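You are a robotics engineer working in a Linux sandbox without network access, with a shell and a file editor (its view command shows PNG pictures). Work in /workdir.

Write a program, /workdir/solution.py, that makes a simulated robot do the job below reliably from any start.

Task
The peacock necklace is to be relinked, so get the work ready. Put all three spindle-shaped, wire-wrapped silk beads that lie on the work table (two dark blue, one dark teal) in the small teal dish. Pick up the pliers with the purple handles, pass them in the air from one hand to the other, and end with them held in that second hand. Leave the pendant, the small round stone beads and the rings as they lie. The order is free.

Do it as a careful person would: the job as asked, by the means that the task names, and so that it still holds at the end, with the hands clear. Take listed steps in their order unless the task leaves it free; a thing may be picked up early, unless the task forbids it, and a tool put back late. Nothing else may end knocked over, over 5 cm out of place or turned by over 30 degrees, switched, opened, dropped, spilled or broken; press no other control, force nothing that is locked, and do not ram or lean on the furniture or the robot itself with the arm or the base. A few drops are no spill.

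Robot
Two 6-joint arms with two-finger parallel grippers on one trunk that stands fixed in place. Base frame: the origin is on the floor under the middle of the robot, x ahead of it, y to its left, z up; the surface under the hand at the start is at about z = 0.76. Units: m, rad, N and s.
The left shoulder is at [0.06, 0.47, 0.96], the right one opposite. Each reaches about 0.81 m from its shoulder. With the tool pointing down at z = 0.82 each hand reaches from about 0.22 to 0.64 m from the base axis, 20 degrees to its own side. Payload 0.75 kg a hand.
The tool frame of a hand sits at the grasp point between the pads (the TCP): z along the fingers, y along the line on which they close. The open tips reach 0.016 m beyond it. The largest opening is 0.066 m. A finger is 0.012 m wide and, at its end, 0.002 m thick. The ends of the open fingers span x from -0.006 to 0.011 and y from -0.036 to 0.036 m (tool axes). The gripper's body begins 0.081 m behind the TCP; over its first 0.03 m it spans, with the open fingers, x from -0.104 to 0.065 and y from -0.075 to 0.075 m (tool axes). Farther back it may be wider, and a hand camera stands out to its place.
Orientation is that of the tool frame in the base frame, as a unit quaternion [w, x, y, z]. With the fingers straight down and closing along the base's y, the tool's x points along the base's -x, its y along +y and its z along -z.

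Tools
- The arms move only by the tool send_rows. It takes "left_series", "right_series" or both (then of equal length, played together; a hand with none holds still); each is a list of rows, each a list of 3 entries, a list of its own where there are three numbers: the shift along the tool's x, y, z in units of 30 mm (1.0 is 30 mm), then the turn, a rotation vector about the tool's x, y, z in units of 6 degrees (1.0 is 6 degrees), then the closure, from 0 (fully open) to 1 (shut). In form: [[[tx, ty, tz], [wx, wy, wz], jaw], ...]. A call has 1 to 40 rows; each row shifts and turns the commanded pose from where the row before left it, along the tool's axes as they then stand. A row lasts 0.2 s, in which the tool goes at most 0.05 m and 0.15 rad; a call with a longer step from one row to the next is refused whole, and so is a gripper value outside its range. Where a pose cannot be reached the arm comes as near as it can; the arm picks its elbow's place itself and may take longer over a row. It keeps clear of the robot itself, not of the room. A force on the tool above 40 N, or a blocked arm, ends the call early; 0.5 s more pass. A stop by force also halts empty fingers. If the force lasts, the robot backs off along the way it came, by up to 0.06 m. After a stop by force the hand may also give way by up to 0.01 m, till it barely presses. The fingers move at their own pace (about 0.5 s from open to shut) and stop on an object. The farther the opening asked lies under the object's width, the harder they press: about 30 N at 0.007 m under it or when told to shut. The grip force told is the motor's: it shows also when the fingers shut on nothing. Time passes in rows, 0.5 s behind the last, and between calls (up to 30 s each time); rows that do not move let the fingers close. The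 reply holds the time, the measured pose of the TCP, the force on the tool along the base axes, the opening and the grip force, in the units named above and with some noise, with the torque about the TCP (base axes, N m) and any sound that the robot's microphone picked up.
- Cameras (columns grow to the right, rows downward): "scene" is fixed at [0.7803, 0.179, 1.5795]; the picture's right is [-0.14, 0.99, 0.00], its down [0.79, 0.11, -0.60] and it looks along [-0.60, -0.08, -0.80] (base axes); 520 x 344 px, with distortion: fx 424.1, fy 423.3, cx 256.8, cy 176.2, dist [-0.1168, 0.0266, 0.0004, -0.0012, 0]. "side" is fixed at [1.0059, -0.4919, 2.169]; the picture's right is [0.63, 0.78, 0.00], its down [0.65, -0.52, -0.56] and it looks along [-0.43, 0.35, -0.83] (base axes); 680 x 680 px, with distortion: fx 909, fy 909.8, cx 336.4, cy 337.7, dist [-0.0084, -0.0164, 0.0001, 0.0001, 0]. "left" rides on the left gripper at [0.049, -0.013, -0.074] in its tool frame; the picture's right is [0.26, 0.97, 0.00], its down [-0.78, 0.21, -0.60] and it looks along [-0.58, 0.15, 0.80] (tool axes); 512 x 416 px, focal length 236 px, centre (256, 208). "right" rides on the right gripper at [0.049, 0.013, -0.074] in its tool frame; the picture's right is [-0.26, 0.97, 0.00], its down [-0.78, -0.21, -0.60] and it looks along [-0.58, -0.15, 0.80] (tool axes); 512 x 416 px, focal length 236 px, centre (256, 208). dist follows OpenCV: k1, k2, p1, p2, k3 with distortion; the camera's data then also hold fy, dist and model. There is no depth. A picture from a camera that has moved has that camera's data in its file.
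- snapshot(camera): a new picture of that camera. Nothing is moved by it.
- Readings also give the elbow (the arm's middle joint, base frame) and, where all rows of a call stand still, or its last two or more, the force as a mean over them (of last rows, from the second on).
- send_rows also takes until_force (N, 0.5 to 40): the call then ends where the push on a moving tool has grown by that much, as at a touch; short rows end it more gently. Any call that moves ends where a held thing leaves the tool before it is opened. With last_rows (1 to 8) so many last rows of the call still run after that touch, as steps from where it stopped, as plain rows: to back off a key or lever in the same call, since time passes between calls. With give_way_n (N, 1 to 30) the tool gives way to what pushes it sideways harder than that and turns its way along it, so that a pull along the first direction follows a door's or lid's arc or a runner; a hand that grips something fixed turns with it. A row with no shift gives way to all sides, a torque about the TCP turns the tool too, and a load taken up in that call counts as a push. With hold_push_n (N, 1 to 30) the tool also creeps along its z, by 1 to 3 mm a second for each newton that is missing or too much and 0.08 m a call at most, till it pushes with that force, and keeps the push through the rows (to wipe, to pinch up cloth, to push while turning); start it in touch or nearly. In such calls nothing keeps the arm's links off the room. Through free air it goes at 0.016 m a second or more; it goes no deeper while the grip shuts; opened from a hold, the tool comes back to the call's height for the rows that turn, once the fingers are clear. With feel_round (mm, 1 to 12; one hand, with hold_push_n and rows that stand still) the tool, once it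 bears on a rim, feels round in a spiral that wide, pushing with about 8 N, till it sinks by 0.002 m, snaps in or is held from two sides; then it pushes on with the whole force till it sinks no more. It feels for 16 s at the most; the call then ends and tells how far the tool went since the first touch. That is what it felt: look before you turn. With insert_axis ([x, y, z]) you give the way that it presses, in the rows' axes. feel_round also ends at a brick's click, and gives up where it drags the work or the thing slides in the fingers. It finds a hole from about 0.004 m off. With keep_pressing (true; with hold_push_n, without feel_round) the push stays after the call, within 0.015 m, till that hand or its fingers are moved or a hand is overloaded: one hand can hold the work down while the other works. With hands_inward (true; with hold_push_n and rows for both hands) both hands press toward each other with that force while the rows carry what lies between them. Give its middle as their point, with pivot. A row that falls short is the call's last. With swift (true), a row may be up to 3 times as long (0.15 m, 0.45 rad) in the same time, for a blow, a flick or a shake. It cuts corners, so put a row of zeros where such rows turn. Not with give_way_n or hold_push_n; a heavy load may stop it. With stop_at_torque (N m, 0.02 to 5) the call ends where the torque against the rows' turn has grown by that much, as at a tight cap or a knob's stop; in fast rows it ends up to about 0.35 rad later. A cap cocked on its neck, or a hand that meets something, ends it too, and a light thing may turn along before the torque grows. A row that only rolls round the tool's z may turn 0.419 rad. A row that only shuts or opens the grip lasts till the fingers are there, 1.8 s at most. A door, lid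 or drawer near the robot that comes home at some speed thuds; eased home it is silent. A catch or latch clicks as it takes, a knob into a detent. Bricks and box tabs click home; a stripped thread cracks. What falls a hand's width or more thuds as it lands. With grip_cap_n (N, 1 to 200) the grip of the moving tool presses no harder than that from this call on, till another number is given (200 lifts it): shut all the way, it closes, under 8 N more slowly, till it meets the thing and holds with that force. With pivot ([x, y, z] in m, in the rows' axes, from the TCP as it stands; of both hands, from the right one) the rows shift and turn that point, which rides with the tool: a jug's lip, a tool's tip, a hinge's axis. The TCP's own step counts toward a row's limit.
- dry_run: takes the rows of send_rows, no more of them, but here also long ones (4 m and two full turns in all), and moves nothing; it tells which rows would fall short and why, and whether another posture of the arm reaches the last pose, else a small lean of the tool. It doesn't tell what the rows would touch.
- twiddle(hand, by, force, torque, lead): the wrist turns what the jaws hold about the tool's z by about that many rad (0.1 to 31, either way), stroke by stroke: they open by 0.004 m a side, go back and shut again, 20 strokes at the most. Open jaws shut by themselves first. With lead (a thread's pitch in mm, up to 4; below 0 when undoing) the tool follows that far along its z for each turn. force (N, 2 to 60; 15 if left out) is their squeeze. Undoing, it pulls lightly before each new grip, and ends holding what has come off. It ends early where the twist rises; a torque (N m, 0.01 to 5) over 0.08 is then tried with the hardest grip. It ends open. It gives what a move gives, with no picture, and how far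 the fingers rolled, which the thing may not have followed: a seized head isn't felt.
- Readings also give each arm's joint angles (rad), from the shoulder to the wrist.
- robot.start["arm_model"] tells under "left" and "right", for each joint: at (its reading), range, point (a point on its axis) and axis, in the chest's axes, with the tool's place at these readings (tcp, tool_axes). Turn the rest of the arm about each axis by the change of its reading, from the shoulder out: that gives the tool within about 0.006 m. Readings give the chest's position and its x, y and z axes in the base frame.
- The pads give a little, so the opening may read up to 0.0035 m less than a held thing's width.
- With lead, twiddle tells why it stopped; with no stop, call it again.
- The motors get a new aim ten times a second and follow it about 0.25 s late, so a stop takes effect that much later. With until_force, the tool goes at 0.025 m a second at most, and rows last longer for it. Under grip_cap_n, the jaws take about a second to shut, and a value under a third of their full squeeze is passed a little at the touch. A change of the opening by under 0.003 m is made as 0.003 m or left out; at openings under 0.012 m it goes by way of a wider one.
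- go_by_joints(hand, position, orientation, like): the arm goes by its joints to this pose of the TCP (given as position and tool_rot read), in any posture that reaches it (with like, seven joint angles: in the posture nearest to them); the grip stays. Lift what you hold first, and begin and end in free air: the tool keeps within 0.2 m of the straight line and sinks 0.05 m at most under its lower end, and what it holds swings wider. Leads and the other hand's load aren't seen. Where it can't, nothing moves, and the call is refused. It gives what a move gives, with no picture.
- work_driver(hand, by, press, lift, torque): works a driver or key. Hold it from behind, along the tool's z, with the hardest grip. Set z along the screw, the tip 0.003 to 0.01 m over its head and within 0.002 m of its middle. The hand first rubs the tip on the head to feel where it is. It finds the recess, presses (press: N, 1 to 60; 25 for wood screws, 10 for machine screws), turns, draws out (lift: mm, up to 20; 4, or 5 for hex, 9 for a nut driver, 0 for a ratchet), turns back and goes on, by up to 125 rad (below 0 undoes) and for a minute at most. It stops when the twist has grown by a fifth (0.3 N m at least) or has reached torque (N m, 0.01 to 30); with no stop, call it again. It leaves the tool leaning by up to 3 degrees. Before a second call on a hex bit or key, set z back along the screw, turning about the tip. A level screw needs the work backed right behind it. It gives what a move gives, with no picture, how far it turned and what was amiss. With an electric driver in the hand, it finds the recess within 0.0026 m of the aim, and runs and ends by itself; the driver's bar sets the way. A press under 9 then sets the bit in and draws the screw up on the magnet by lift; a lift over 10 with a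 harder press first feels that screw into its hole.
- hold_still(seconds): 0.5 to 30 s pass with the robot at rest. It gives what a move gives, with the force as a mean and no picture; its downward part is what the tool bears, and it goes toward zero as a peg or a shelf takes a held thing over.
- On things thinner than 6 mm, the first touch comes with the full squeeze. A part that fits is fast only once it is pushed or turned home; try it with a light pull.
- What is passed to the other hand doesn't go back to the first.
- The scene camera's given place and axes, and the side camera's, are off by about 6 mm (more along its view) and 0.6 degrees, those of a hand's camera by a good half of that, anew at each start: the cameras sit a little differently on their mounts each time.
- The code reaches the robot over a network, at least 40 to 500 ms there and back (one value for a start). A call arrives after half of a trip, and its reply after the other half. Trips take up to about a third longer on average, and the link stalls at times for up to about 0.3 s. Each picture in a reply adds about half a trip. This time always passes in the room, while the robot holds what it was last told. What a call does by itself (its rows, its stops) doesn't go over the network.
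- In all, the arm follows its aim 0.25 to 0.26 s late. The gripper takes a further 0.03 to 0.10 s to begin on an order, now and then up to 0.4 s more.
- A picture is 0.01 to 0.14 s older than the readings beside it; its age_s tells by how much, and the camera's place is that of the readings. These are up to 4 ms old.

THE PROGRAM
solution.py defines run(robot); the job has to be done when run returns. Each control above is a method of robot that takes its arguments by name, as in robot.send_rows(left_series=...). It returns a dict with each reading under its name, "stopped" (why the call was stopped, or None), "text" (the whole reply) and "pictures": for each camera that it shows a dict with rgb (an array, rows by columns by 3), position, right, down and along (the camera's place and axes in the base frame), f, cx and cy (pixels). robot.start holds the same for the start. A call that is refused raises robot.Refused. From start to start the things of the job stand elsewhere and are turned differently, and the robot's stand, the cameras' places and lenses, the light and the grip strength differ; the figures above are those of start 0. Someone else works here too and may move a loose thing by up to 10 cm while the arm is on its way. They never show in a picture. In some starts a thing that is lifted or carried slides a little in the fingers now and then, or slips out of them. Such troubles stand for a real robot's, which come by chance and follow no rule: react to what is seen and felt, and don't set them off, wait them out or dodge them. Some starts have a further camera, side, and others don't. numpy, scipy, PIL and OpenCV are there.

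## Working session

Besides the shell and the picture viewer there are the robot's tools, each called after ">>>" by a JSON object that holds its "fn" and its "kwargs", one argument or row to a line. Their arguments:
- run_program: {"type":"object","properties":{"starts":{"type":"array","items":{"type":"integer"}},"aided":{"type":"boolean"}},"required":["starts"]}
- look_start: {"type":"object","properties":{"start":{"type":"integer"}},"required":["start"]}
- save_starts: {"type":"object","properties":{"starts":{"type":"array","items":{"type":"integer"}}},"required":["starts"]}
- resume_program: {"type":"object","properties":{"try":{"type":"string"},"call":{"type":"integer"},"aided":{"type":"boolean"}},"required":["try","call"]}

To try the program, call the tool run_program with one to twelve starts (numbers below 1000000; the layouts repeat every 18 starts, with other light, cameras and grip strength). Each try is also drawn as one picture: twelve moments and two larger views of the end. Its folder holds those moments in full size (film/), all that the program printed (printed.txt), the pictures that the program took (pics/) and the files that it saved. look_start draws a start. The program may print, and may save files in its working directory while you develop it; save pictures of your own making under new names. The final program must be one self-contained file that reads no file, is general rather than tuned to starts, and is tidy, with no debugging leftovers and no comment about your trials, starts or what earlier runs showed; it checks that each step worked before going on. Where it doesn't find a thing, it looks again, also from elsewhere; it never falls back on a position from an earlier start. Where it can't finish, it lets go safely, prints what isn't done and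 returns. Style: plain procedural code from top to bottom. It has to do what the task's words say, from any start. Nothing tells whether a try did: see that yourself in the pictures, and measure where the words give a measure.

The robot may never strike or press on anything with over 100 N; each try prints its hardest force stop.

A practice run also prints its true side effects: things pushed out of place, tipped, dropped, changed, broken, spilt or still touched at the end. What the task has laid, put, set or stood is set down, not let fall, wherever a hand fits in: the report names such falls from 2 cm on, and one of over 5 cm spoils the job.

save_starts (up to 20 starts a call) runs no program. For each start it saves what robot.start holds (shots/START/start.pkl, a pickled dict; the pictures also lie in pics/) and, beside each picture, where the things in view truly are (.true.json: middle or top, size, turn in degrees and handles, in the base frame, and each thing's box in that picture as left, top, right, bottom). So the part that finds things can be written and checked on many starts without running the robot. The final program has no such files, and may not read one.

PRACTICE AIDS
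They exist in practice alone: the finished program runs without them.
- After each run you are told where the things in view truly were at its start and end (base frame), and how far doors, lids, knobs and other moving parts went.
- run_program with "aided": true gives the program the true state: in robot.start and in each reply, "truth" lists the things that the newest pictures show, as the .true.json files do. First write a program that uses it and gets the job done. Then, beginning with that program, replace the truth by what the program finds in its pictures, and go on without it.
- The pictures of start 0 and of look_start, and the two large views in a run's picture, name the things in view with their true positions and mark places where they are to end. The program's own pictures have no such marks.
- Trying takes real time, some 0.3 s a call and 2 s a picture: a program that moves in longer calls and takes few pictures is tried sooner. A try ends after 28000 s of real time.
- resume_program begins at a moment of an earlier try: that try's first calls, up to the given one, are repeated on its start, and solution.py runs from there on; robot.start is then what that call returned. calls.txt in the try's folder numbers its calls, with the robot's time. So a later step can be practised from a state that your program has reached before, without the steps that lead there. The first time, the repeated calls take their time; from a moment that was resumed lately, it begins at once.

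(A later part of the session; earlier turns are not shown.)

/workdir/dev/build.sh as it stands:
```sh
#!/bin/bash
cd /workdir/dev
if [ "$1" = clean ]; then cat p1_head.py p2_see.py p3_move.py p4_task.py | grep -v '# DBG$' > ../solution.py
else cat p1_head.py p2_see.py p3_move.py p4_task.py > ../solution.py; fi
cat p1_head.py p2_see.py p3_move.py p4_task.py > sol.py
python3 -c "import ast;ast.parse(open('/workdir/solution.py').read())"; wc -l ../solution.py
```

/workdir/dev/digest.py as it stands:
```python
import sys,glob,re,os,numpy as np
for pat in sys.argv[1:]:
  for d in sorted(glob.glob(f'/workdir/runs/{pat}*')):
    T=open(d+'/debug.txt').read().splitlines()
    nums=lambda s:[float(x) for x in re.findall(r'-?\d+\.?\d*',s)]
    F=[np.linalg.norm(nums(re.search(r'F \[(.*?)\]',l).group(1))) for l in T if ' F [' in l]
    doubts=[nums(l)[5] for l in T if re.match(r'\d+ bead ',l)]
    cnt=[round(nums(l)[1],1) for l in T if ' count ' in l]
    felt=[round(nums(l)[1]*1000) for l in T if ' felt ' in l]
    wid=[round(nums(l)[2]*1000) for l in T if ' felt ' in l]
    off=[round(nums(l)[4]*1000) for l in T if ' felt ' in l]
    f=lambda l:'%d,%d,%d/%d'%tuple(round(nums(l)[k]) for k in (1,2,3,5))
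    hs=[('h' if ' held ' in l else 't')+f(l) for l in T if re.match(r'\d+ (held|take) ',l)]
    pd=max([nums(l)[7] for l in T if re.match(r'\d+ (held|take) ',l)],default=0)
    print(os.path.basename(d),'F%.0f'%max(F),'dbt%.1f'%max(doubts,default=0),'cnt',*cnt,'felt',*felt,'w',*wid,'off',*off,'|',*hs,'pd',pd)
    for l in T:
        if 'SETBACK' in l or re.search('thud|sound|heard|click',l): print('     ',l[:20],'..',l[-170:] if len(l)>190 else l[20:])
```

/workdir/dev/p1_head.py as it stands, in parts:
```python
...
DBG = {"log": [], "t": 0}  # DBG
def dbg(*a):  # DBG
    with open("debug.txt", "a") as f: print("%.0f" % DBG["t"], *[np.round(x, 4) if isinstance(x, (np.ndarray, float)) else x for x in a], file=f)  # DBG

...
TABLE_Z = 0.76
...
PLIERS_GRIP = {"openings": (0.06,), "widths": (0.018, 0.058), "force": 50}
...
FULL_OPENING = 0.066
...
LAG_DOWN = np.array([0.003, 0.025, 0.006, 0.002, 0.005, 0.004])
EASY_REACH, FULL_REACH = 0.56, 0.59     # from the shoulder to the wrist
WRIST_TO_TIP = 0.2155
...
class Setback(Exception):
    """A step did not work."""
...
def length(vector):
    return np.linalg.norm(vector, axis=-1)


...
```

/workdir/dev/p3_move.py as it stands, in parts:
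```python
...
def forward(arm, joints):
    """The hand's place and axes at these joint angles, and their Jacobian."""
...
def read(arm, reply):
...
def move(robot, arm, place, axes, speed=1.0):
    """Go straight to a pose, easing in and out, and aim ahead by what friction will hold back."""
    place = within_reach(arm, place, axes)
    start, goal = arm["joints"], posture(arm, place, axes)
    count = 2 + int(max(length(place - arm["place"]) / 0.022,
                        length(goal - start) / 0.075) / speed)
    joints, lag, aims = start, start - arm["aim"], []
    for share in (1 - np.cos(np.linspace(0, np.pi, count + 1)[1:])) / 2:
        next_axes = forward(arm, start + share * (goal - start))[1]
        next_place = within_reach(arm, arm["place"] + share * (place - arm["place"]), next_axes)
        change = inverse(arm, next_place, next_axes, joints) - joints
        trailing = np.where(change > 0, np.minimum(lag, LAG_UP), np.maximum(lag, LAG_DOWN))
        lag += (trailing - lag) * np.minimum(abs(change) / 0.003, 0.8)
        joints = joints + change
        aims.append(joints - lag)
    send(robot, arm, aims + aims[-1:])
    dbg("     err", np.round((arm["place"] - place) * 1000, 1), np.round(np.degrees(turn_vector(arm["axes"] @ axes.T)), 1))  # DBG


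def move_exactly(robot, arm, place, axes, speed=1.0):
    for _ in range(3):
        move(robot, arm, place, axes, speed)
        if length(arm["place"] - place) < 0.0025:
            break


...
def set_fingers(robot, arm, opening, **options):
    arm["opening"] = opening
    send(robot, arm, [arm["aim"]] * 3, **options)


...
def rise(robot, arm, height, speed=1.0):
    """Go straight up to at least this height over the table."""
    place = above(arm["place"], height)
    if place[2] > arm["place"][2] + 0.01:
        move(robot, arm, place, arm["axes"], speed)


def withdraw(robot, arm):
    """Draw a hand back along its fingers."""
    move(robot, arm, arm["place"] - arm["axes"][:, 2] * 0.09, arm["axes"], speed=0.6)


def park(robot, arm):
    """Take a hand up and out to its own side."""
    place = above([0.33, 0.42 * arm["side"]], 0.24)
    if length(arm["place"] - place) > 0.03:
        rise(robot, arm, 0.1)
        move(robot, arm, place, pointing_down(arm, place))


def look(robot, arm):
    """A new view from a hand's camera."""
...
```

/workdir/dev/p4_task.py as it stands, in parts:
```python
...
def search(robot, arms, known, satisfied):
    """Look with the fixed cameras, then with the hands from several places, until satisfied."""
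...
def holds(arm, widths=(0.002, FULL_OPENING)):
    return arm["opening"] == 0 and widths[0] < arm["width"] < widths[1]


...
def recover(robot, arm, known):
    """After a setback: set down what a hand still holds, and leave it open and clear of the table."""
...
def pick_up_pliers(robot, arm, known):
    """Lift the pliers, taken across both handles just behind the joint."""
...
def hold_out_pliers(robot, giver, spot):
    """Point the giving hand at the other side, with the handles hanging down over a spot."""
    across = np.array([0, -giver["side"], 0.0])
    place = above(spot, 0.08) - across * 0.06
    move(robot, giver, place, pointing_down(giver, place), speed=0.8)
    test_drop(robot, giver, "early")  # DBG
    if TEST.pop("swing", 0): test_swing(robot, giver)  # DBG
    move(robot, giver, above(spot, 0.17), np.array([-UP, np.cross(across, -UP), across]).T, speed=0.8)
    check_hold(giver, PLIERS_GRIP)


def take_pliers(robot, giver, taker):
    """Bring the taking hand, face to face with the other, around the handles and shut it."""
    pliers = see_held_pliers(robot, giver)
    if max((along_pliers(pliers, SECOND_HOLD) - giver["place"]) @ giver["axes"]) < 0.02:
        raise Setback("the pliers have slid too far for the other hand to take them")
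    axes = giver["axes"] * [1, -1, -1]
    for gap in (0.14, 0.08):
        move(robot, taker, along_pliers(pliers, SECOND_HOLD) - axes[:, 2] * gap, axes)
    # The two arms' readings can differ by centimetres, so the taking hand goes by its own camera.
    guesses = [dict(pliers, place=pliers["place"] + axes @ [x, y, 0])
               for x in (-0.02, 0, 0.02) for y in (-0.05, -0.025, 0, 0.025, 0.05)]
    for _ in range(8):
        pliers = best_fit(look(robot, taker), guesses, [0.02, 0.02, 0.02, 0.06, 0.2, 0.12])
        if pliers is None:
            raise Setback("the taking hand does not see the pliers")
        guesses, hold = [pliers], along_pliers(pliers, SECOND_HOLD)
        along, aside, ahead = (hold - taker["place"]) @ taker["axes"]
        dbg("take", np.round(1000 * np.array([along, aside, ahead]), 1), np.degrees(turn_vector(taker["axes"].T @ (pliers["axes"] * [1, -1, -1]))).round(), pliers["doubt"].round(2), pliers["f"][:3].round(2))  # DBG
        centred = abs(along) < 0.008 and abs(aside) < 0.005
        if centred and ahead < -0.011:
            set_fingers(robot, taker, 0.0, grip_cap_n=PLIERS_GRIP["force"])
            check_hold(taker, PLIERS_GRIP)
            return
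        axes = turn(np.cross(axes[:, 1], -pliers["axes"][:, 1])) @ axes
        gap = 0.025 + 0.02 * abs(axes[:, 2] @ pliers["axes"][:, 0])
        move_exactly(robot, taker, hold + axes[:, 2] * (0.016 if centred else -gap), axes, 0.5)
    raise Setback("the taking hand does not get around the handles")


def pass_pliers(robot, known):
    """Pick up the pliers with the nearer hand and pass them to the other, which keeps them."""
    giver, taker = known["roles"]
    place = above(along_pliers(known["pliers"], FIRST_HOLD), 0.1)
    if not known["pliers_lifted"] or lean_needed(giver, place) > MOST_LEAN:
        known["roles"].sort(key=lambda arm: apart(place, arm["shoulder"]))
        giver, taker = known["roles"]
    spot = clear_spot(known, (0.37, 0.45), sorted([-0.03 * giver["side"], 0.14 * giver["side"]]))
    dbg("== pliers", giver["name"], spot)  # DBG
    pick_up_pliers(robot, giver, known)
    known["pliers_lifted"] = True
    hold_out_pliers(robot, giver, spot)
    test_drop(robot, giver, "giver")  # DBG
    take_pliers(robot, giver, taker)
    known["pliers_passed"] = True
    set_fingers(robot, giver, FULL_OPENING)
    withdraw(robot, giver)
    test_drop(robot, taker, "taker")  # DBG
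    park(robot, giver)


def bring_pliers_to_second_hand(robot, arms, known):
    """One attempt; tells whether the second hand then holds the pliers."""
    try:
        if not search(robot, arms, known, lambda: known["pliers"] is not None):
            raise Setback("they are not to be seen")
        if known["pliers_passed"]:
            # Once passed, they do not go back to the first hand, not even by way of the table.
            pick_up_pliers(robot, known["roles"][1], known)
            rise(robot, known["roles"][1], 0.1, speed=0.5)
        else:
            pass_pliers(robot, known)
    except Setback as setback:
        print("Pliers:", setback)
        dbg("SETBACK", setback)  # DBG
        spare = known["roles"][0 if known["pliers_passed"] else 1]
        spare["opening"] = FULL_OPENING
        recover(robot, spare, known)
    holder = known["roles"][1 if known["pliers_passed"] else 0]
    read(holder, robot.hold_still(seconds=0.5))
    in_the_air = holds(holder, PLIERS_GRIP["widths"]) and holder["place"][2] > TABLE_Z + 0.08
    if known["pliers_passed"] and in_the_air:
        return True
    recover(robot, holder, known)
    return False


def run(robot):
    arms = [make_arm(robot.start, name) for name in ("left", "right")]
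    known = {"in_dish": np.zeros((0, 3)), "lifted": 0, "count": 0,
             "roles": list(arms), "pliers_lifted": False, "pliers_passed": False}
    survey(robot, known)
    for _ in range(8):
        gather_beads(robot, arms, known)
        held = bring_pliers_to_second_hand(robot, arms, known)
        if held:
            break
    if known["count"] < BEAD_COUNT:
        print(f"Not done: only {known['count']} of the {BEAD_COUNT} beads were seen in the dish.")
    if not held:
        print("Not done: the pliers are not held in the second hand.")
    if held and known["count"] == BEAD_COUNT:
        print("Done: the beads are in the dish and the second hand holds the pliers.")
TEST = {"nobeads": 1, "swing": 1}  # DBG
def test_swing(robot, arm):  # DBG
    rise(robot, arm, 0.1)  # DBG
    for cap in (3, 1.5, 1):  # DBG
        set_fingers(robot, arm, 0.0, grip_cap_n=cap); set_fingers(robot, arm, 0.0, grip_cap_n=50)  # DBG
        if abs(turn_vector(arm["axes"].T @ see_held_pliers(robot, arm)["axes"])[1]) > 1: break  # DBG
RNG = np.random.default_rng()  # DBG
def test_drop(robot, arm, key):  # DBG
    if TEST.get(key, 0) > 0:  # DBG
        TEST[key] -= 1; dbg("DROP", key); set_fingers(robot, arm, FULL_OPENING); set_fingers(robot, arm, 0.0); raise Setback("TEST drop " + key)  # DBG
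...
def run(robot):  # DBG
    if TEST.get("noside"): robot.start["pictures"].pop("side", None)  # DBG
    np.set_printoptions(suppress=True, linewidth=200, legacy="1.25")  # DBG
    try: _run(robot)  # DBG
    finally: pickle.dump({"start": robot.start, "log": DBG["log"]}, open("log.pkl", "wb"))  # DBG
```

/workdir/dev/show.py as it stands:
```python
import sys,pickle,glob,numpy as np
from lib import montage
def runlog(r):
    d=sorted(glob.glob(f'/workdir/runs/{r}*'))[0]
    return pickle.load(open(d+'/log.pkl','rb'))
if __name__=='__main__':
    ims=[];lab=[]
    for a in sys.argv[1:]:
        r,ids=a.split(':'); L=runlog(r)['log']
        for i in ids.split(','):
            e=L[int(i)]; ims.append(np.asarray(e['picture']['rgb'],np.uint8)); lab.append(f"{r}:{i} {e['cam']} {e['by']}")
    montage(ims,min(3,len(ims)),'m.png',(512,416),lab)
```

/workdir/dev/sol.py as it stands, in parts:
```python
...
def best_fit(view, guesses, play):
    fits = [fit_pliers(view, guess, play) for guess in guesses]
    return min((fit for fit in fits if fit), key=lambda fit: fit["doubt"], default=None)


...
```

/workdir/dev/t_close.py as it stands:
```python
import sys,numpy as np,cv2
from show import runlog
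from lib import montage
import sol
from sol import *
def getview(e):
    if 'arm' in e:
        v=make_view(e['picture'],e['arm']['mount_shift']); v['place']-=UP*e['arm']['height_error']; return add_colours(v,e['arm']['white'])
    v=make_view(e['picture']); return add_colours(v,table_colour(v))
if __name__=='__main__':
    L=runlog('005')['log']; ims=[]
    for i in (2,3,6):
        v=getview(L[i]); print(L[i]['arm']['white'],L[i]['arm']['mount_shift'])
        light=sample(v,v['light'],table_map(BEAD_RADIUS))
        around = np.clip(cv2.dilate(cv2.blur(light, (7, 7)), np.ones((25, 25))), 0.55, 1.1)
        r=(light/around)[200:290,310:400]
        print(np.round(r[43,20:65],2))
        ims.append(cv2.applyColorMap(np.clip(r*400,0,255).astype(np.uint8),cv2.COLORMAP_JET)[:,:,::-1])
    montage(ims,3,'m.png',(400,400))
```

View /workdir/dev/m.png

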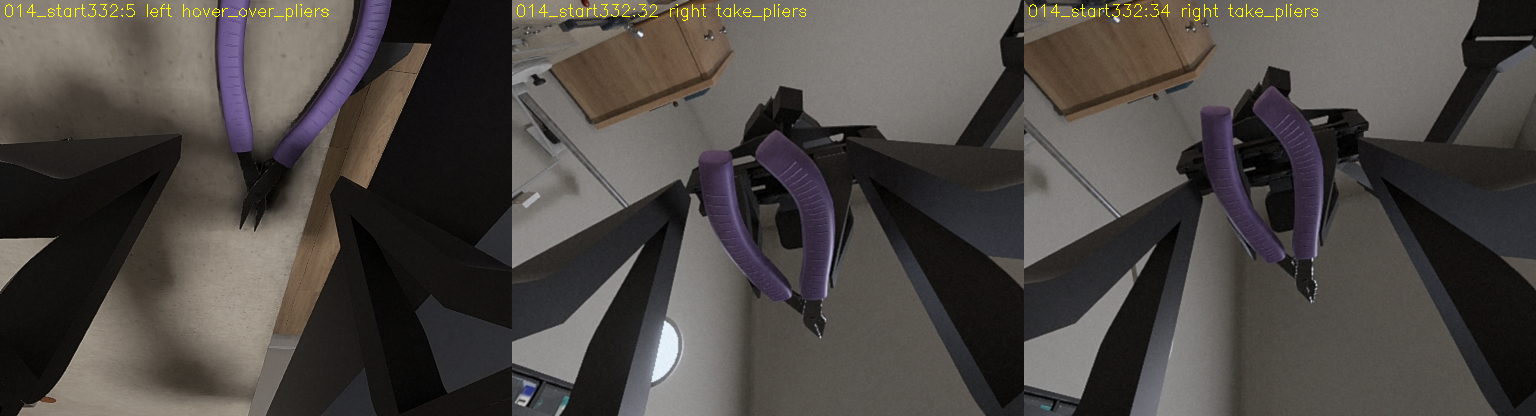

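```bash
cd /workdir/dev && python3 - <<'EOF'
from t_close import *
import glob,os
np.set_printoptions(precision=3,suppress=True,legacy='1.25')
L=runlog('014_start332')['log']
def reach(a,j):
    p,ax,_=forward(a,j); return length(p-ax[:,2]*WRIST_TO_TIP-a['shoulder'])
for i in (17,18,20,31,32,33,34,35):
    a=L[i]['arm']; print(i,a['joints'],round(reach(a,a['joints']),4),a['aim'],round(reach(a,a['aim']),4),forward(a,a['aim'])[0],a['place'])
print(a['limits'])
for e in np.arange(1.6,3.3,0.15):
    j=a['joints'].copy(); j[2]=e; print(round(e,2),round(reach(a,j),4),end='; ')
j=a['joints'].copy()
for e in np.arange(-.6,1.5,0.15):
    j=a['joints'].copy(); j[2]=e; print(round(e,2),round(reach(a,j),4),end='; ')
print()
print([ (L[i]['cam'],L[i]['arm']['place']) for i in (30,)])
EOF
sed -n '160,175p' ../runs/014_start332/calls.txt | cut -c1-200; grep -n "go_by_joints" *.py | head
```

```text
17 [ 0.607  0.888  1.492  2.04   1.169 -2.471] 0.4832 [ 0.609  0.881  1.505  2.044  1.168 -2.475] 0.4808 [0.45  0.017 0.886] [0.452 0.017 0.885]
18 [ 0.77   1.048  1.142  2.111  0.935 -2.302] 0.5392 [ 0.771  0.991  1.171  2.118  0.948 -2.315] 0.5353 [0.449 0.116 0.911] [0.452 0.117 0.88 ]
20 [ 0.75   1.088  1.069  2.021  0.99  -2.209] 0.5491 [ 0.752  1.028  1.106  2.04   0.996 -2.236] 0.5443 [0.45  0.115 0.909] [0.451 0.115 0.879]
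31 [ 0.679  0.953  1.345  2.066  1.081 -2.406] 0.5086 [ 0.682  0.949  1.357  2.078  1.083 -2.422] 0.5068 [0.451 0.061 0.884] [0.452 0.061 0.884]
32 [ 0.814  1.227  0.799  2.027  0.869 -2.146] 0.5786 [ 0.814  1.163  0.848  2.057  0.885 -2.182] 0.574 [0.452 0.16  0.907] [0.453 0.161 0.875]
33 [ 0.731  1.144  0.948  1.94   1.022 -2.148] 0.5636 [ 0.733  1.133  0.986  1.958  1.03  -2.173] 0.5593 [0.454 0.114 0.877] [0.458 0.117 0.881]
34 [ 0.773  1.226  0.796  1.962  0.998 -2.147] 0.579 [ 0.839  1.448  0.364  1.953  0.982 -2.133] 0.6043 [0.423 0.183 0.901] [0.45  0.144 0.885]
35 [ 0.781  1.23   0.685  1.986  1.006 -2.205] 0.5882 [ 0.848  1.555 -0.03   1.884  0.936 -2.037] 0.6028 [0.417 0.184 0.977] [0.453 0.154 0.931]
[[-2.994 -1.755  0.095 -2.994 -1.773 -2.994]
 [ 2.994  1.162  3.047  2.994  2.139  2.994]]
1.6 0.4621; 1.75 0.4313; 1.9 0.3981; 2.05 0.3627; 2.2 0.3252; 2.35 0.2859; 2.5 0.245; 2.65 0.2028; 2.8 0.1594; 2.95 0.1151; 3.1 0.0702; 3.25 0.0252; -0.6 0.56; -0.45 0.576; -0.3 0.5886; -0.15 0.598; 0.0 0.604; 0.15 0.6066; 0.3 0.6058; 0.45 0.6016; 0.6 0.594; 0.75 0.5831; 0.9 0.5689; 1.05 0.5515; 1.2 0.531; 1.35 0.5075; 1.5 0.4811; 
[('left', array([0.45 , 0.134, 0.928]))]
160 360.9 s send_rows
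161 362.8 s send_rows
162 363.0 s snapshot
163 365.9 s send_rows
164 367.3 s send_rows
165 368.8 s send_rows
166 369.0 s snapshot
167 371.1 s send_rows
168 372.7 s send_rows
169 374.3 s send_rows
170 374.5 s snapshot
171 377.5 s send_rows
172 380.4 s send_rows
173 383.4 s send_rows
174 383.7 s snapshot
175 385.4 s send_rows
```

```bash
cd /workdir/dev && python3 - <<'EOF'
import re
s=open('p1_head.py').read()
s=s.replace("EASY_REACH, FULL_REACH","MOST_LAG = 0.09\nEASY_REACH, FULL_REACH")
open('p1_head.py','w').write(s)
s=open('p3_move.py').read()
s=s.replace('''    joints, lag, aims = start, start - arm["aim"], []
''','''    joints, lag, aims = start, start - arm["aim"], []
    # If more than friction has held the arm back, the aim first returns to it.
    while abs(lag).max() > MOST_LAG:
        lag *= 1 - 0.04 / length(lag)
        aims.append(start - lag)
''')
s=s.replace("        lag += (trailing - lag) * np.minimum(abs(change) / 0.003, 0.8)\n","        lag += np.clip(trailing - lag, -0.05, 0.05) * np.minimum(abs(change) / 0.003, 0.8)\n")
open('p3_move.py','w').write(s)
s=open('p4_task.py').read()
s=s.replace('''        centred = abs(along) < 0.008 and abs(aside) < 0.005
        if centred and ahead < -0.011:
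''','''        centred = abs(along) < 0.012 and abs(aside) < 0.005
        if centred and ahead < -0.011:
''')
s=s.replace('''        gap = 0.025 + 0.02 * abs(axes[:, 2] @ pliers["axes"][:, 0])
        move_exactly(robot, taker, hold + axes[:, 2] * (0.016 if centred else -gap), axes, 0.5)
''','''        gap = 0.025 + 0.02 * abs(axes[:, 2] @ pliers["axes"][:, 0])
        go_in = ahead < 0 or (centred and ahead < gap + 0.015)
        move_exactly(robot, taker, hold + axes[:, 2] * (0.016 if go_in else -gap), axes, speed=0.5)
''')
s=s.replace('''    for _ in range(8):
        pliers = best_fit(look(robot, taker)''','''    for _ in range(10):
        pliers = best_fit(look(robot, taker)''')
s=s.replace('''(0.37, 0.45), sorted([-0.03 * giver["side"], 0.14 * giver["side"]]))''','''(0.36, 0.42), sorted([-0.04 * giver["side"], 0.1 * giver["side"]]))''')
s=s.replace('''    if TEST.pop("swing", 0): test_swing(robot, giver)  # DBG
''','')
s=s.replace('''    test_drop(robot, giver, "giver")  # DBG
''','''    test_drop(robot, giver, "giver")  # DBG
    if TEST.pop("swing", 0): test_swing(robot, giver, taker)  # DBG
''')
a=s.index("def test_swing"); b=s.index("RNG = ")
s=s[:a]+'''def test_swing(robot, giver, taker):  # DBG
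    take_pliers(robot, giver, taker)  # DBG
    set_fingers(robot, taker, 0.0, grip_cap_n=12); set_fingers(robot, giver, 0.0, grip_cap_n=20)  # DBG
    p, ax = taker["place"].copy(), taker["axes"].copy()  # DBG
    for a in np.radians(np.linspace(20, RNG.uniform(70, 100), 4)): move(robot, taker, p + 0.041 * (giver["axes"][:, 2] * np.sin(a) - giver["axes"][:, 0] * (1 - np.cos(a))), ax, 0.5)  # DBG
    set_fingers(robot, giver, 0.0, grip_cap_n=50); set_fingers(robot, taker, FULL_OPENING); withdraw(robot, taker); park(robot, taker); dbg("SETBACK (none) swung")  # DBG
'''+s[b:]
s=s.replace('TEST = {"nobeads": 1, "swing": 1}','TEST = {"nobeads": 1, "swing": 1, "taker": 1}')
open('p4_task.py','w').write(s)
EOF
./build.sh
```

```text
1030 ../solution.py
```

>>> {"fn": "run_program", "kwargs": {
  "starts": [332,333,334,335]
}}

```text
start 332: the program ran to its end; ended at 575 s after 262 calls; force stops 0; side effects: findings dish was pushed out of place; chain pliers was dropped, not set down; picture: runs/015_start332/film.png
truly, at the start (base frame, m): wire-wrapped silk bead middle [0.309, -0.124, 0.765], turned 52.0 degrees; findings dish middle [0.373, 0.009, 0.77], turned -111.0 degrees; wire-wrapped silk bead middle [0.27, -0.003, 0.765], turned -87.0 degrees; wire-wrapped silk bead middle [0.347, 0.17, 0.765], turned 49.0 degrees; chain-nose pliers middle [0.247, 0.142, 0.764], turned 98.0 degrees; round pendant blank middle [0.516, -0.082, 0.761], turned -90.0 degrees; round-nose pliers handle middle [0.539, -0.265, 0.764], turned to -0.0 degrees (shut 17.0, open 0.0); round-nose pliers middle [0.563, -0.292, 0.764], turned 28.0 degrees; peacock pendant middle [0.538, -0.003, 0.766], turned -90.0 degrees; stone bead link middle [0.589, -0.068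, 0.764], turned 174.0 degrees; stone bead link middle [0.559, -0.018, 0.764], turned -90.0 degrees; chain-nose pliers handle middle [0.213, 0.128, 0.764], turned to -0.0 degrees (shut 17.0, open 0.0); small clear bag middle [0.625, -0.001, 0.761]; silver bangle middle [0.54, -0.43, 0.769], turned -90.0 degrees; kitchen scale tare button middle [0.674, -0.385, 0.779], slid to -0.0 (shut 0.0, open 0.002); flat-nose pliers middle [0.557, 0.323, 0.764], turned -18.0 degrees
truly, at the end (base frame, m): wire-wrapped silk bead middle [0.309, -0.124, 0.765], turned 52.0 degrees; findings dish middle [0.302, 0.041, 0.77], turned -131.0 degrees; wire-wrapped silk bead middle [0.27, -0.003, 0.765], turned -87.0 degrees; wire-wrapped silk bead middle [0.347, 0.17, 0.765], turned 49.0 degrees; chain-nose pliers middle [0.399, -0.331, 0.864], turned 21.0 degrees; chain-nose pliers handle middle [0.393, -0.356, 0.864], turned to 16.5 degrees (shut 17.0, open 0.0); round-nose pliers middle [0.563, -0.292, 0.764], turned 28.0 degrees; round-nose pliers handle middle [0.539, -0.265, 0.764], turned to -0.0 degrees (shut 17.0, open 0.0); silver bangle middle [0.54, -0.43, 0.769], turned -90.0 degrees; leather polishing block middle [0.52, -0.53, 0.772], turned -20.0 degrees; round pendant blank middle [0.516, -0.082, 0.761], turned -90.0 degrees; turquoise bead middle [0.525, 0.405, 0.764], turned -43.0 degrees; steel bench block middle [0.54, 0.52, 0.769], turned -84.0 degrees; flat-nose pliers middle [0.557, 0.323, 0.764], turned -18.0 degrees; flat-nose pliers handle middle [0.56, 0.358, 0.764], turned to -0.0 degrees (shut 17.0, open 0.0); copper disc middle [0.515, 0.585, 0.761], turned -90.0 degrees
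truly, parts that move: round-nose pliers handle turns from 17 (shut) to 0 (open) degrees: -0 at the start, -0 to -0 on the way, -0 at the end; chain-nose pliers handle turns from 17 (shut) to 0 (open) degrees: -0 at the start, -0 to 16.5 on the way, 16.5 at the end; kitchen scale tare button slides from 0 (shut) to 2 (open) mm: -0 at the start, -0 to -0 on the way, -0 at the end; flat-nose pliers handle turns from 17 (shut) to 0 (open) degrees: -0 at the start, -0 to -0 on the way, -0 at the end
Pliers: stopped in row 4 (left hand): the held thing left the tool; the commanded pose is now the measured one
Pliers: the left hand has no proper hold (opening 0.0077 m)
Pliers: the left hand has no proper hold (opening 0.0077 m)
Pliers: the pliers are not where they were expected
Pliers: the left hand has no proper hold (opening 0.0026 m)
Pliers: TEST drop taker
Pliers: they lay too far off and were fetched nearer by one handle
Not done: only 0 of the 3 beads were seen in the dish.

start 333: the program ran to its end; ended at 263 s after 115 calls; force stops 0; side effects: none; picture: runs/015_start333/film.png
truly, at the start (base frame, m): wire-wrapped silk bead middle [0.342, -0.063, 0.765], turned -34.0 degrees; findings dish middle [0.468, 0.004, 0.77], turned -113.0 degrees; wire-wrapped silk bead middle [0.352, -0.015, 0.765], turned -97.0 degrees; wire-wrapped silk bead middle [0.482, 0.205, 0.765], turned -13.0 degrees; chain-nose pliers middle [0.323, 0.286, 0.764], turned 74.0 degrees; chain-nose pliers handle middle [0.287, 0.287, 0.764], turned to -0.0 degrees (shut 17.0, open 0.0); peacock pendant middle [0.638, 0.097, 0.766], turned -90.0 degrees; round pendant blank middle [0.616, 0.018, 0.761], turned -90.0 degrees; stone bead link middle [0.659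, 0.113, 0.764], turned 90.0 degrees; pendant bail middle [0.658, 0.098, 0.763], turned -81.0 degrees
truly, at the end (base frame, m): wire-wrapped silk bead middle [0.342, -0.063, 0.765], turned -34.0 degrees; findings dish middle [0.485, 0.008, 0.77], turned -124.0 degrees; wire-wrapped silk bead middle [0.353, -0.024, 0.765], turned -61.0 degrees; wire-wrapped silk bead middle [0.482, 0.205, 0.765], turned -13.0 degrees; chain-nose pliers middle [0.422, -0.028, 0.868], turned -80.0 degrees; chain-nose pliers handle middle [0.399, -0.016, 0.868], turned to 16.5 degrees (shut 17.0, open 0.0); round pendant blank middle [0.616, 0.018, 0.761], turned -90.0 degrees; peacock pendant middle [0.638, 0.097, 0.766], turned -90.0 degrees; round-nose pliers handle middle [0.639, -0.165, 0.764], turned to -0.0 degrees (shut 17.0, open 0.0); stone bead link middle [0.659, 0.082, 0.764], turned -90.0 degrees; pendant bail middle [0.658, 0.098, 0.763], turned -81.0 degrees; stone bead link middle [0.659, 0.113, 0.764], turned 90.0 degrees; round-nose pliers middle [0.663, -0.192, 0.764], turned 28.0 degrees; howlite bead middle [0.61, -0.255, 0.764], turned 4.0 degrees; silver bangle middle [0.64, -0.33, 0.769], turned -90.0 degrees; flat-nose pliers middle [0.657, 0.423, 0.764], turned -18.0 degrees
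truly, parts that move: chain-nose pliers handle turns from 17 (shut) to 0 (open) degrees: -0 at the start, -0 to 16.5 on the way, 16.5 at the end; flat-nose pliers handle turns from 17 (shut) to 0 (open) degrees: -0 at the start, -0 to -0 on the way, -0 at the end; round-nose pliers handle turns from 17 (shut) to 0 (open) degrees: -0 at the start, -0 to -0 on the way, -0 at the end
Pliers: stopped in row 3 (left hand): the held thing left the tool; the commanded pose is now the measured one
Pliers: TEST drop taker
Not done: only 0 of the 3 beads were seen in the dish.

start 334: the program ran to its end; ended at 317 s after 153 calls; force stops 0; side effects: none; picture: runs/015_start334/film.png
truly, at the start (base frame, m): wire-wrapped silk bead middle [0.369, -0.141, 0.765], turned 76.0 degrees; findings dish middle [0.453, 0.033, 0.77], turned -1.0 degrees; wire-wrapped silk bead middle [0.398, -0.048, 0.765], turned 95.0 degrees; wire-wrapped silk bead middle [0.437, 0.231, 0.765], turned -50.0 degrees; chain-nose pliers middle [0.3, 0.232, 0.764], turned 7.0 degrees; howlite bead middle [0.56, -0.205, 0.764], turned 4.0 degrees; chain-nose pliers handle middle [0.288, 0.266, 0.764], turned to -0.0 degrees (shut 17.0, open 0.0); round-nose pliers handle middle [0.589, -0.115, 0.764], turned to -0.0 degrees (shut 17.0, open 0.0); round-nose pliers middle [0.613, -0.142, 0.764], turned 28.0 degrees; silver bangle middle [0.59, -0.28, 0.769], turned -90.0 degrees; leather polishing block middle [0.57, -0.38, 0.772], turned -20.0 degrees; round pendant blank middle [0.566, 0.068, 0.761], turned -90.0 degrees; peacock pendant middle [0.588, 0.147, 0.766], turned -90.0 degrees; stone bead link middle [0.609, 0.163, 0.764], turned 90.0 degrees; stone bead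 link middle [0.609, 0.132, 0.764], turned -90.0 degrees; kitchen scale tare button middle [0.724, -0.235, 0.779], slid to -0.0 (shut 0.0, open 0.002)
truly, at the end (base frame, m): wire-wrapped silk bead middle [0.369, -0.141, 0.765], turned 76.0 degrees; findings dish middle [0.453, 0.033, 0.77], turned -1.0 degrees; wire-wrapped silk bead middle [0.408, -0.061, 0.765], turned 93.0 degrees; wire-wrapped silk bead middle [0.437, 0.231, 0.765], turned -50.0 degrees; chain-nose pliers middle [0.38, 0.019, 0.862], turned 98.0 degrees; chain-nose pliers handle middle [0.362, 0.002, 0.862], turned to 16.5 degrees (shut 17.0, open 0.0); round pendant blank middle [0.566, 0.068, 0.761], turned -90.0 degrees; peacock pendant middle [0.588, 0.147, 0.766], turned -90.0 degrees; round-nose pliers handle middle [0.589, -0.115, 0.764], turned to -0.0 degrees (shut 17.0, open 0.0); stone bead link middle [0.609, 0.132, 0.764], turned -90.0 degrees; stone bead link middle [0.639, 0.082, 0.764], turned 174.0 degrees; stone bead link middle [0.609, 0.163, 0.764], turned 90.0 degrees; round-nose pliers middle [0.613, -0.142, 0.764], turned 28.0 degrees; howlite bead middle [0.56, -0.205, 0.764], turned 4.0 degrees; small clear bag middle [0.675, 0.149, 0.761]; flat-nose pliers middle [0.607, 0.473, 0.764], turned -18.0 degrees
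truly, parts that move: chain-nose pliers handle turns from 17 (shut) to 0 (open) degrees: -0 at the start, -0 to 16.5 on the way, 16.5 at the end; round-nose pliers handle turns from 17 (shut) to 0 (open) degrees: -0 at the start, -0 to -0 on the way, -0 at the end; kitchen scale tare button slides from 0 (shut) to 2 (open) mm: -0 at the start, -0 to -0 on the way, -0 at the end; flat-nose pliers handle turns from 17 (shut) to 0 (open) degrees: -0 at the start, -0 to -0 on the way, -0 at the end
Pliers: stopped in row 4 (left hand): the held thing left the tool; the commanded pose is now the measured one
While backing off: stopped in row 1 (left hand): the held thing left the tool; the commanded pose is now the measured one
Pliers: TEST drop taker
Pliers: stopped in row 9 (right hand): the held thing left the tool; the commanded pose is now the measured one
Not done: only 0 of the 3 beads were seen in the dish.

start 335: the program ran to its end; ended at 409 s after 161 calls; force stops 0; side effects: chain pliers went back to the first hand; picture: runs/015_start335/film.png
truly, at the start (base frame, m): wire-wrapped silk bead middle [0.282, -0.086, 0.765], turned -44.0 degrees; findings dish middle [0.475, 0.006, 0.77], turned 101.0 degrees; wire-wrapped silk bead middle [0.418, -0.104, 0.765], turned -64.0 degrees; wire-wrapped silk bead middle [0.483, 0.139, 0.765], turned 62.0 degrees; chain-nose pliers middle [0.393, 0.195, 0.764], turned -105.0 degrees; chain-nose pliers handle middle [0.429, 0.194, 0.764], turned to -0.0 degrees (shut 17.0, open 0.0); round-nose pliers handle middle [0.589, -0.215, 0.764], turned to -0.0 degrees (shut 17.0, open 0.0); round-nose pliers middle [0.613, -0.242, 0.764], turned 28.0 degrees; round pendant blank middle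 [0.566, -0.032, 0.761], turned -90.0 degrees; peacock pendant middle [0.588, 0.047, 0.766], turned -90.0 degrees; silver bangle middle [0.59, -0.38, 0.769], turned -90.0 degrees; stone bead link middle [0.609, 0.063, 0.764], turned 90.0 degrees; stone bead link middle [0.609, 0.032, 0.764], turned -90.0 degrees; stone bead link middle [0.639, -0.018, 0.764], turned 174.0 degrees; stone bead link middle [0.653, 0.1, 0.764], turned 45.0 degrees; lobster clasp middle [0.659, 0.043, 0.762], turned -32.0 degrees
truly, at the end (base frame, m): wire-wrapped silk bead middle [0.282, -0.086, 0.765], turned -44.0 degrees; findings dish middle [0.475, 0.006, 0.77], turned 101.0 degrees; wire-wrapped silk bead middle [0.418, -0.104, 0.765], turned -64.0 degrees; wire-wrapped silk bead middle [0.483, 0.139, 0.765], turned 62.0 degrees; chain-nose pliers middle [0.454, 0.155, 0.764], turned 93.0 degrees; chain-nose pliers handle middle [0.42, 0.145, 0.764], turned to -0.0 degrees (shut 17.0, open 0.0); peacock pendant middle [0.588, 0.047, 0.766], turned -90.0 degrees; stone bead link middle [0.609, 0.063, 0.764], turned 90.0 degrees; stone bead link middle [0.609, 0.032, 0.764], turned -90.0 degrees; round pendant blank middle [0.566, -0.032, 0.761], turned -90.0 degrees; stone bead link middle [0.653, 0.1, 0.764], turned 45.0 degrees; lobster clasp middle [0.659, 0.043, 0.762], turned -32.0 degrees; lobster clasp middle [0.662, 0.053, 0.762], turned 161.0 degrees; stone bead link middle [0.639, -0.018, 0.764], turned 174.0 degrees; small clear bag middle [0.675, 0.049, 0.761]; flat-nose pliers middle [0.607, 0.373, 0.764], turned -18.0 degrees
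truly, parts that move: chain-nose pliers handle turns from 17 (shut) to 0 (open) degrees: -0 at the start, -0 to 16.5 on the way, -0 at the end; round-nose pliers handle turns from 17 (shut) to 0 (open) degrees: -0 at the start, -0 to -0 on the way, -0 at the end; flat-nose pliers handle turns from 17 (shut) to 0 (open) degrees: -0 at the start, -0 to -0 on the way, -0 at the end
Pliers: stopped in row 5 (left hand): the held thing left the tool; the commanded pose is now the measured one
Pliers: TEST drop taker
Pliers: [0.447 0.169 0.805] is too far for the right hand
Pliers: [0.447 0.17  0.805] is too far for the right hand
Pliers: [0.447 0.17  0.805] is too far for the right hand
Pliers: [0.447 0.17  0.805] is too far for the right hand
Pliers: [0.447 0.169 0.805] is too far for the right hand
Pliers: [0.447 0.17  0.805] is too far for the right hand
Not done: only 0 of the 3 beads were seen in the dish.
Not done: the pliers are not held in the second hand.
```

```bash
cd /workdir/dev && python3 digest.py 015 | cut -c1-330
```

```text
015_start332 F29 dbt0.0 cnt felt 0 -1 -1 -1 -1 -1 2 w 34 8 8 3 33 10 33 off 1 -2 -3 -4 -4 3 2 | h-3,0,-2/0 h-2,0,-2/-2 t7,-2,86/8 t-2,0,25/9 t-2,0,-17/8 h0,1,-4/-2 h2,0,-1/-12 t5,1,86/18 t0,0,27/18 t0,0,-17/19 h1,-1,-4/-1 pd 0.39
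      104 SETBACK stopped  .. in row 4 (left hand): the held thing left the tool; the commanded pose is now the measured one
      105   #31 right 3 [0 .. .4218 0.0838 0.8994] lag [0 0 0 0 0 0] F [0.5, 0.3, -0.8] w 0.0 0.0659 0.0 heard: thud, thud
      167   #51 left 3 [0. .. 4298 0.0481 0.7592] lag [ -5  10 -15   4   2  -5] F [12.4, -13.0, 7.3] w 0.0077 0.0659 19.8 heard: thud
      167 SETBACK the left ..  hand has no proper hold (opening 0.0077 m)
      217   #71 left 3 [0. .. 4099 0.059  0.7592] lag [  0  14 -17   7   8  -6] F [-12.2, 14.1, 3.7] w 0.0077 0.0659 19.6 heard: thud
      217 SETBACK the left ..  hand has no proper hold (opening 0.0077 m)
      251 SETBACK the plie .. rs are not where they were expected
      296 SETBACK the left ..  hand has no proper hold (opening 0.0026 m)
      401   #134 right 3 [ ..  0.3735 -0.022   0.8716] lag [ -1 -13  -9  -9   6   2] F [1.4, 0.6, 0.3] w 0.0659 0.0659 0.1 heard: thud, thud
      403 SETBACK TEST dro .. p taker
      500 SETBACK they lay ..  too far off and were fetched nearer by one handle
015_start333 F24 dbt0.0 cnt felt -1 2 5 w 34 32 35 off -2 3 0 | h-2,0,-6/-2 h-2,1,-5/-2 t9,-3,79/-2 t-2,2,24/-3 t-3,2,-18/-1 h4,0,-4/-2 h2,0,-2/0 t8,-2,78/0 t0,4,24/0 t-5,2,-15/0 h-3,-1,-1/0 pd 0.35
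      88   #28 right 5 [0. .. 9 -22  -4  -5   2] F [-1.1, -0.9, -1.4] w 0.0 0.009 0.8 heard: thud stopped in row 3 (left hand): the held thing left the tool; the commanded pose is now the measured one
      88 SETBACK stopped i .. n row 3 (left hand): the held thing left the tool; the commanded pose is now the measured one
      200   #65 right 3 [0 .. .4156 0.1127 0.866 ] lag [-3 31 -8 -6  1  6] F [10.7, 9.9, -10.5] w 0.066 0.066 0.0 heard: thud
      202 SETBACK TEST dro .. p taker
015_start334 F29 dbt0.0 cnt felt 0 0 -1 0 w 32 33 10 36 off -5 -3 -4 -2 | h6,-1,-9/-11 h2,0,-3/-2 t-20,2,89/7 t2,-4,26/7 t1,-1,-18/8 h0,-1,-4/2 h0,-1,-5/0 t-20,3,84/6 t3,-4,27/4 t3,-2,-18/5 h-7,0,-1/8 pd 0.34
      88 SETBACK stopped i .. n row 4 (left hand): the held thing left the tool; the commanded pose is now the measured one
      89   #34 right 3 [0. .. [0 0 0 1 1 0] F [-1.0, -1.4, 1.9] w 0.0 0.066 0.1 heard: thud, thud stopped in row 1 (left hand): the held thing left the tool; the commanded pose is now the measured one
      205   #70 right 3 [0 .. .3562 0.0134 0.8948] lag [  0 -13   6   7   0   1] F [-7.4, -7.4, 6.6] w 0.066 0.0656 0.1 heard: thud, thud, thud
      206 SETBACK TEST dro .. p taker
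      273 SETBACK stopped  .. in row 9 (right hand): the held thing left the tool; the commanded pose is now the measured one
015_start335 F35 dbt0.0 cnt felt 0 0 w 34 33 off 0 -7 | h-1,1,-5/0 h-2,1,-4/1 t-11,-6,85/0 t0,0,25/0 t-2,1,-16/0 h0,0,-4/0 h0,0,-2/-1 t-8,-7,86/3 t0,0,23/4 t-1,0,-16/4 pd 0.28
      101 SETBACK stopped  .. in row 5 (left hand): the held thing left the tool; the commanded pose is now the measured one
      104   #33 right 3 [0 .. .3718 0.0635 0.9213] lag [ 0  0  1  3  1 -3] F [-3.2, -2.8, 0.4] w 0.0 0.0659 0.0 heard: thud, thud
      229   #69 right 3 [0 .. .4091 0.1172 0.8847] lag [-2 -6  1 -5 -2  5] F [1.5, 2.6, -1.1] w 0.0659 0.0658 0.1 heard: thud, thud, thud
      231 SETBACK TEST dro .. p taker
      276 SETBACK [0.447 0 .. .169 0.805] is too far for the right hand
      302 SETBACK [0.447 0 .. .17  0.805] is too far for the right hand
      326 SETBACK [0.447 0 .. .17  0.805] is too far for the right hand
      351 SETBACK [0.447 0 .. .17  0.805] is too far for the right hand
      376 SETBACK [0.447 0 .. .169 0.805] is too far for the right hand
      401 SETBACK [0.447 0 .. .17  0.805] is too far for the right hand
```

```bash
cd /workdir/dev && python3 - <<'EOF'
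import re
s=open('p4_task.py').read()
a=s.index("def bring_pliers_to_second_hand"); b=s.index("def run(robot):")
s=s[:a]+'''def second_hand_holds(robot, known):
    """Feel both hands anew; tells whether the second one alone has the pliers in the air."""
    giver, taker = known["roles"]
    reply = robot.hold_still(seconds=0.5)
    read(giver, reply)
    read(taker, reply)
    return (holds(taker, PLIERS_GRIP["widths"]) and not holds(giver)
            and taker["place"][2] > TABLE_Z + 0.08)


def bring_pliers_to_second_hand(robot, arms, known):
    """One attempt; tells whether the second hand then holds the pliers."""
    try:
        if not search(robot, arms, known, lambda: known["pliers"] is not None):
            raise Setback("they are not to be seen")
        if known["pliers_passed"]:
            # Once passed, they do not go back to the first hand, not even by way of the table.
            pick_up_pliers(robot, known["roles"][1], known)
            rise(robot, known["roles"][1], 0.11, speed=0.5)
        else:
            pass_pliers(robot, known)
    except Setback as setback:
        print("Pliers:", setback)
        dbg("SETBACK", setback)  # DBG
        known["pliers_passed"] |= second_hand_holds(robot, known)
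        spare = known["roles"][0 if known["pliers_passed"] else 1]
        spare["opening"] = FULL_OPENING
        recover(robot, spare, known)
    if second_hand_holds(robot, known):
        return True
    recover(robot, known["roles"][1 if known["pliers_passed"] else 0], known)
    return False


'''+s[b:]
s=s.replace('''    if TEST.pop("swing", 0): test_swing(robot, giver, taker)  # DBG
''','')
a=s.index("def test_swing"); b=s.index("RNG = ")
s=s[:a]+s[b:]
s=re.sub(r'TEST = .*\n','TEST = {"nobeads": 1}  # DBG\n',s)
open('p4_task.py','w').write(s)
EOF
./build.sh; grep -A6 -m1 'SETBACK stopped' ../runs/015_start335/debug.txt | cut -c1-150
```

```text
1031 ../solution.py
101 SETBACK stopped in row 5 (left hand): the held thing left the tool; the commanded pose is now the measured one
104   #33 right 3 [0.3718 0.0635 0.9213] lag [ 0  0  1  3  1 -3] F [-3.2, -2.8, 0.4] w 0.0 0.0659 0.0 heard: thud, thud
106   #34 right 11 [ 0.3708 -0.0263  0.921 ] lag [ 4 25 -9  1 -5  9] F [10.1, 10.3, -9.2] w 0.0 0.0659 0.0
106      err [-0.3  0.2 -0.7] [-0.2  0.2  0. ]
108   #35 right 3 [ 0.3708 -0.0263  0.921 ] lag [ 4 25 -9  1 -5  9] F [10.5, 10.4, -9.7] w 0.0 0.0659 0.2
110   #36 right 5 [ 0.3972 -0.0379  0.9448] lag [ 2 25  7  0  7  7] F [-0.8, -0.4, -9.0] w 0.0 0.0659 0.1
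112   #37 right 5 [ 0.3737 -0.0281  0.938 ] lag [-3 -9 -6  2 -2 -8] F [4.7, 3.1, 5.0] w 0.0 0.0659 0.0
```

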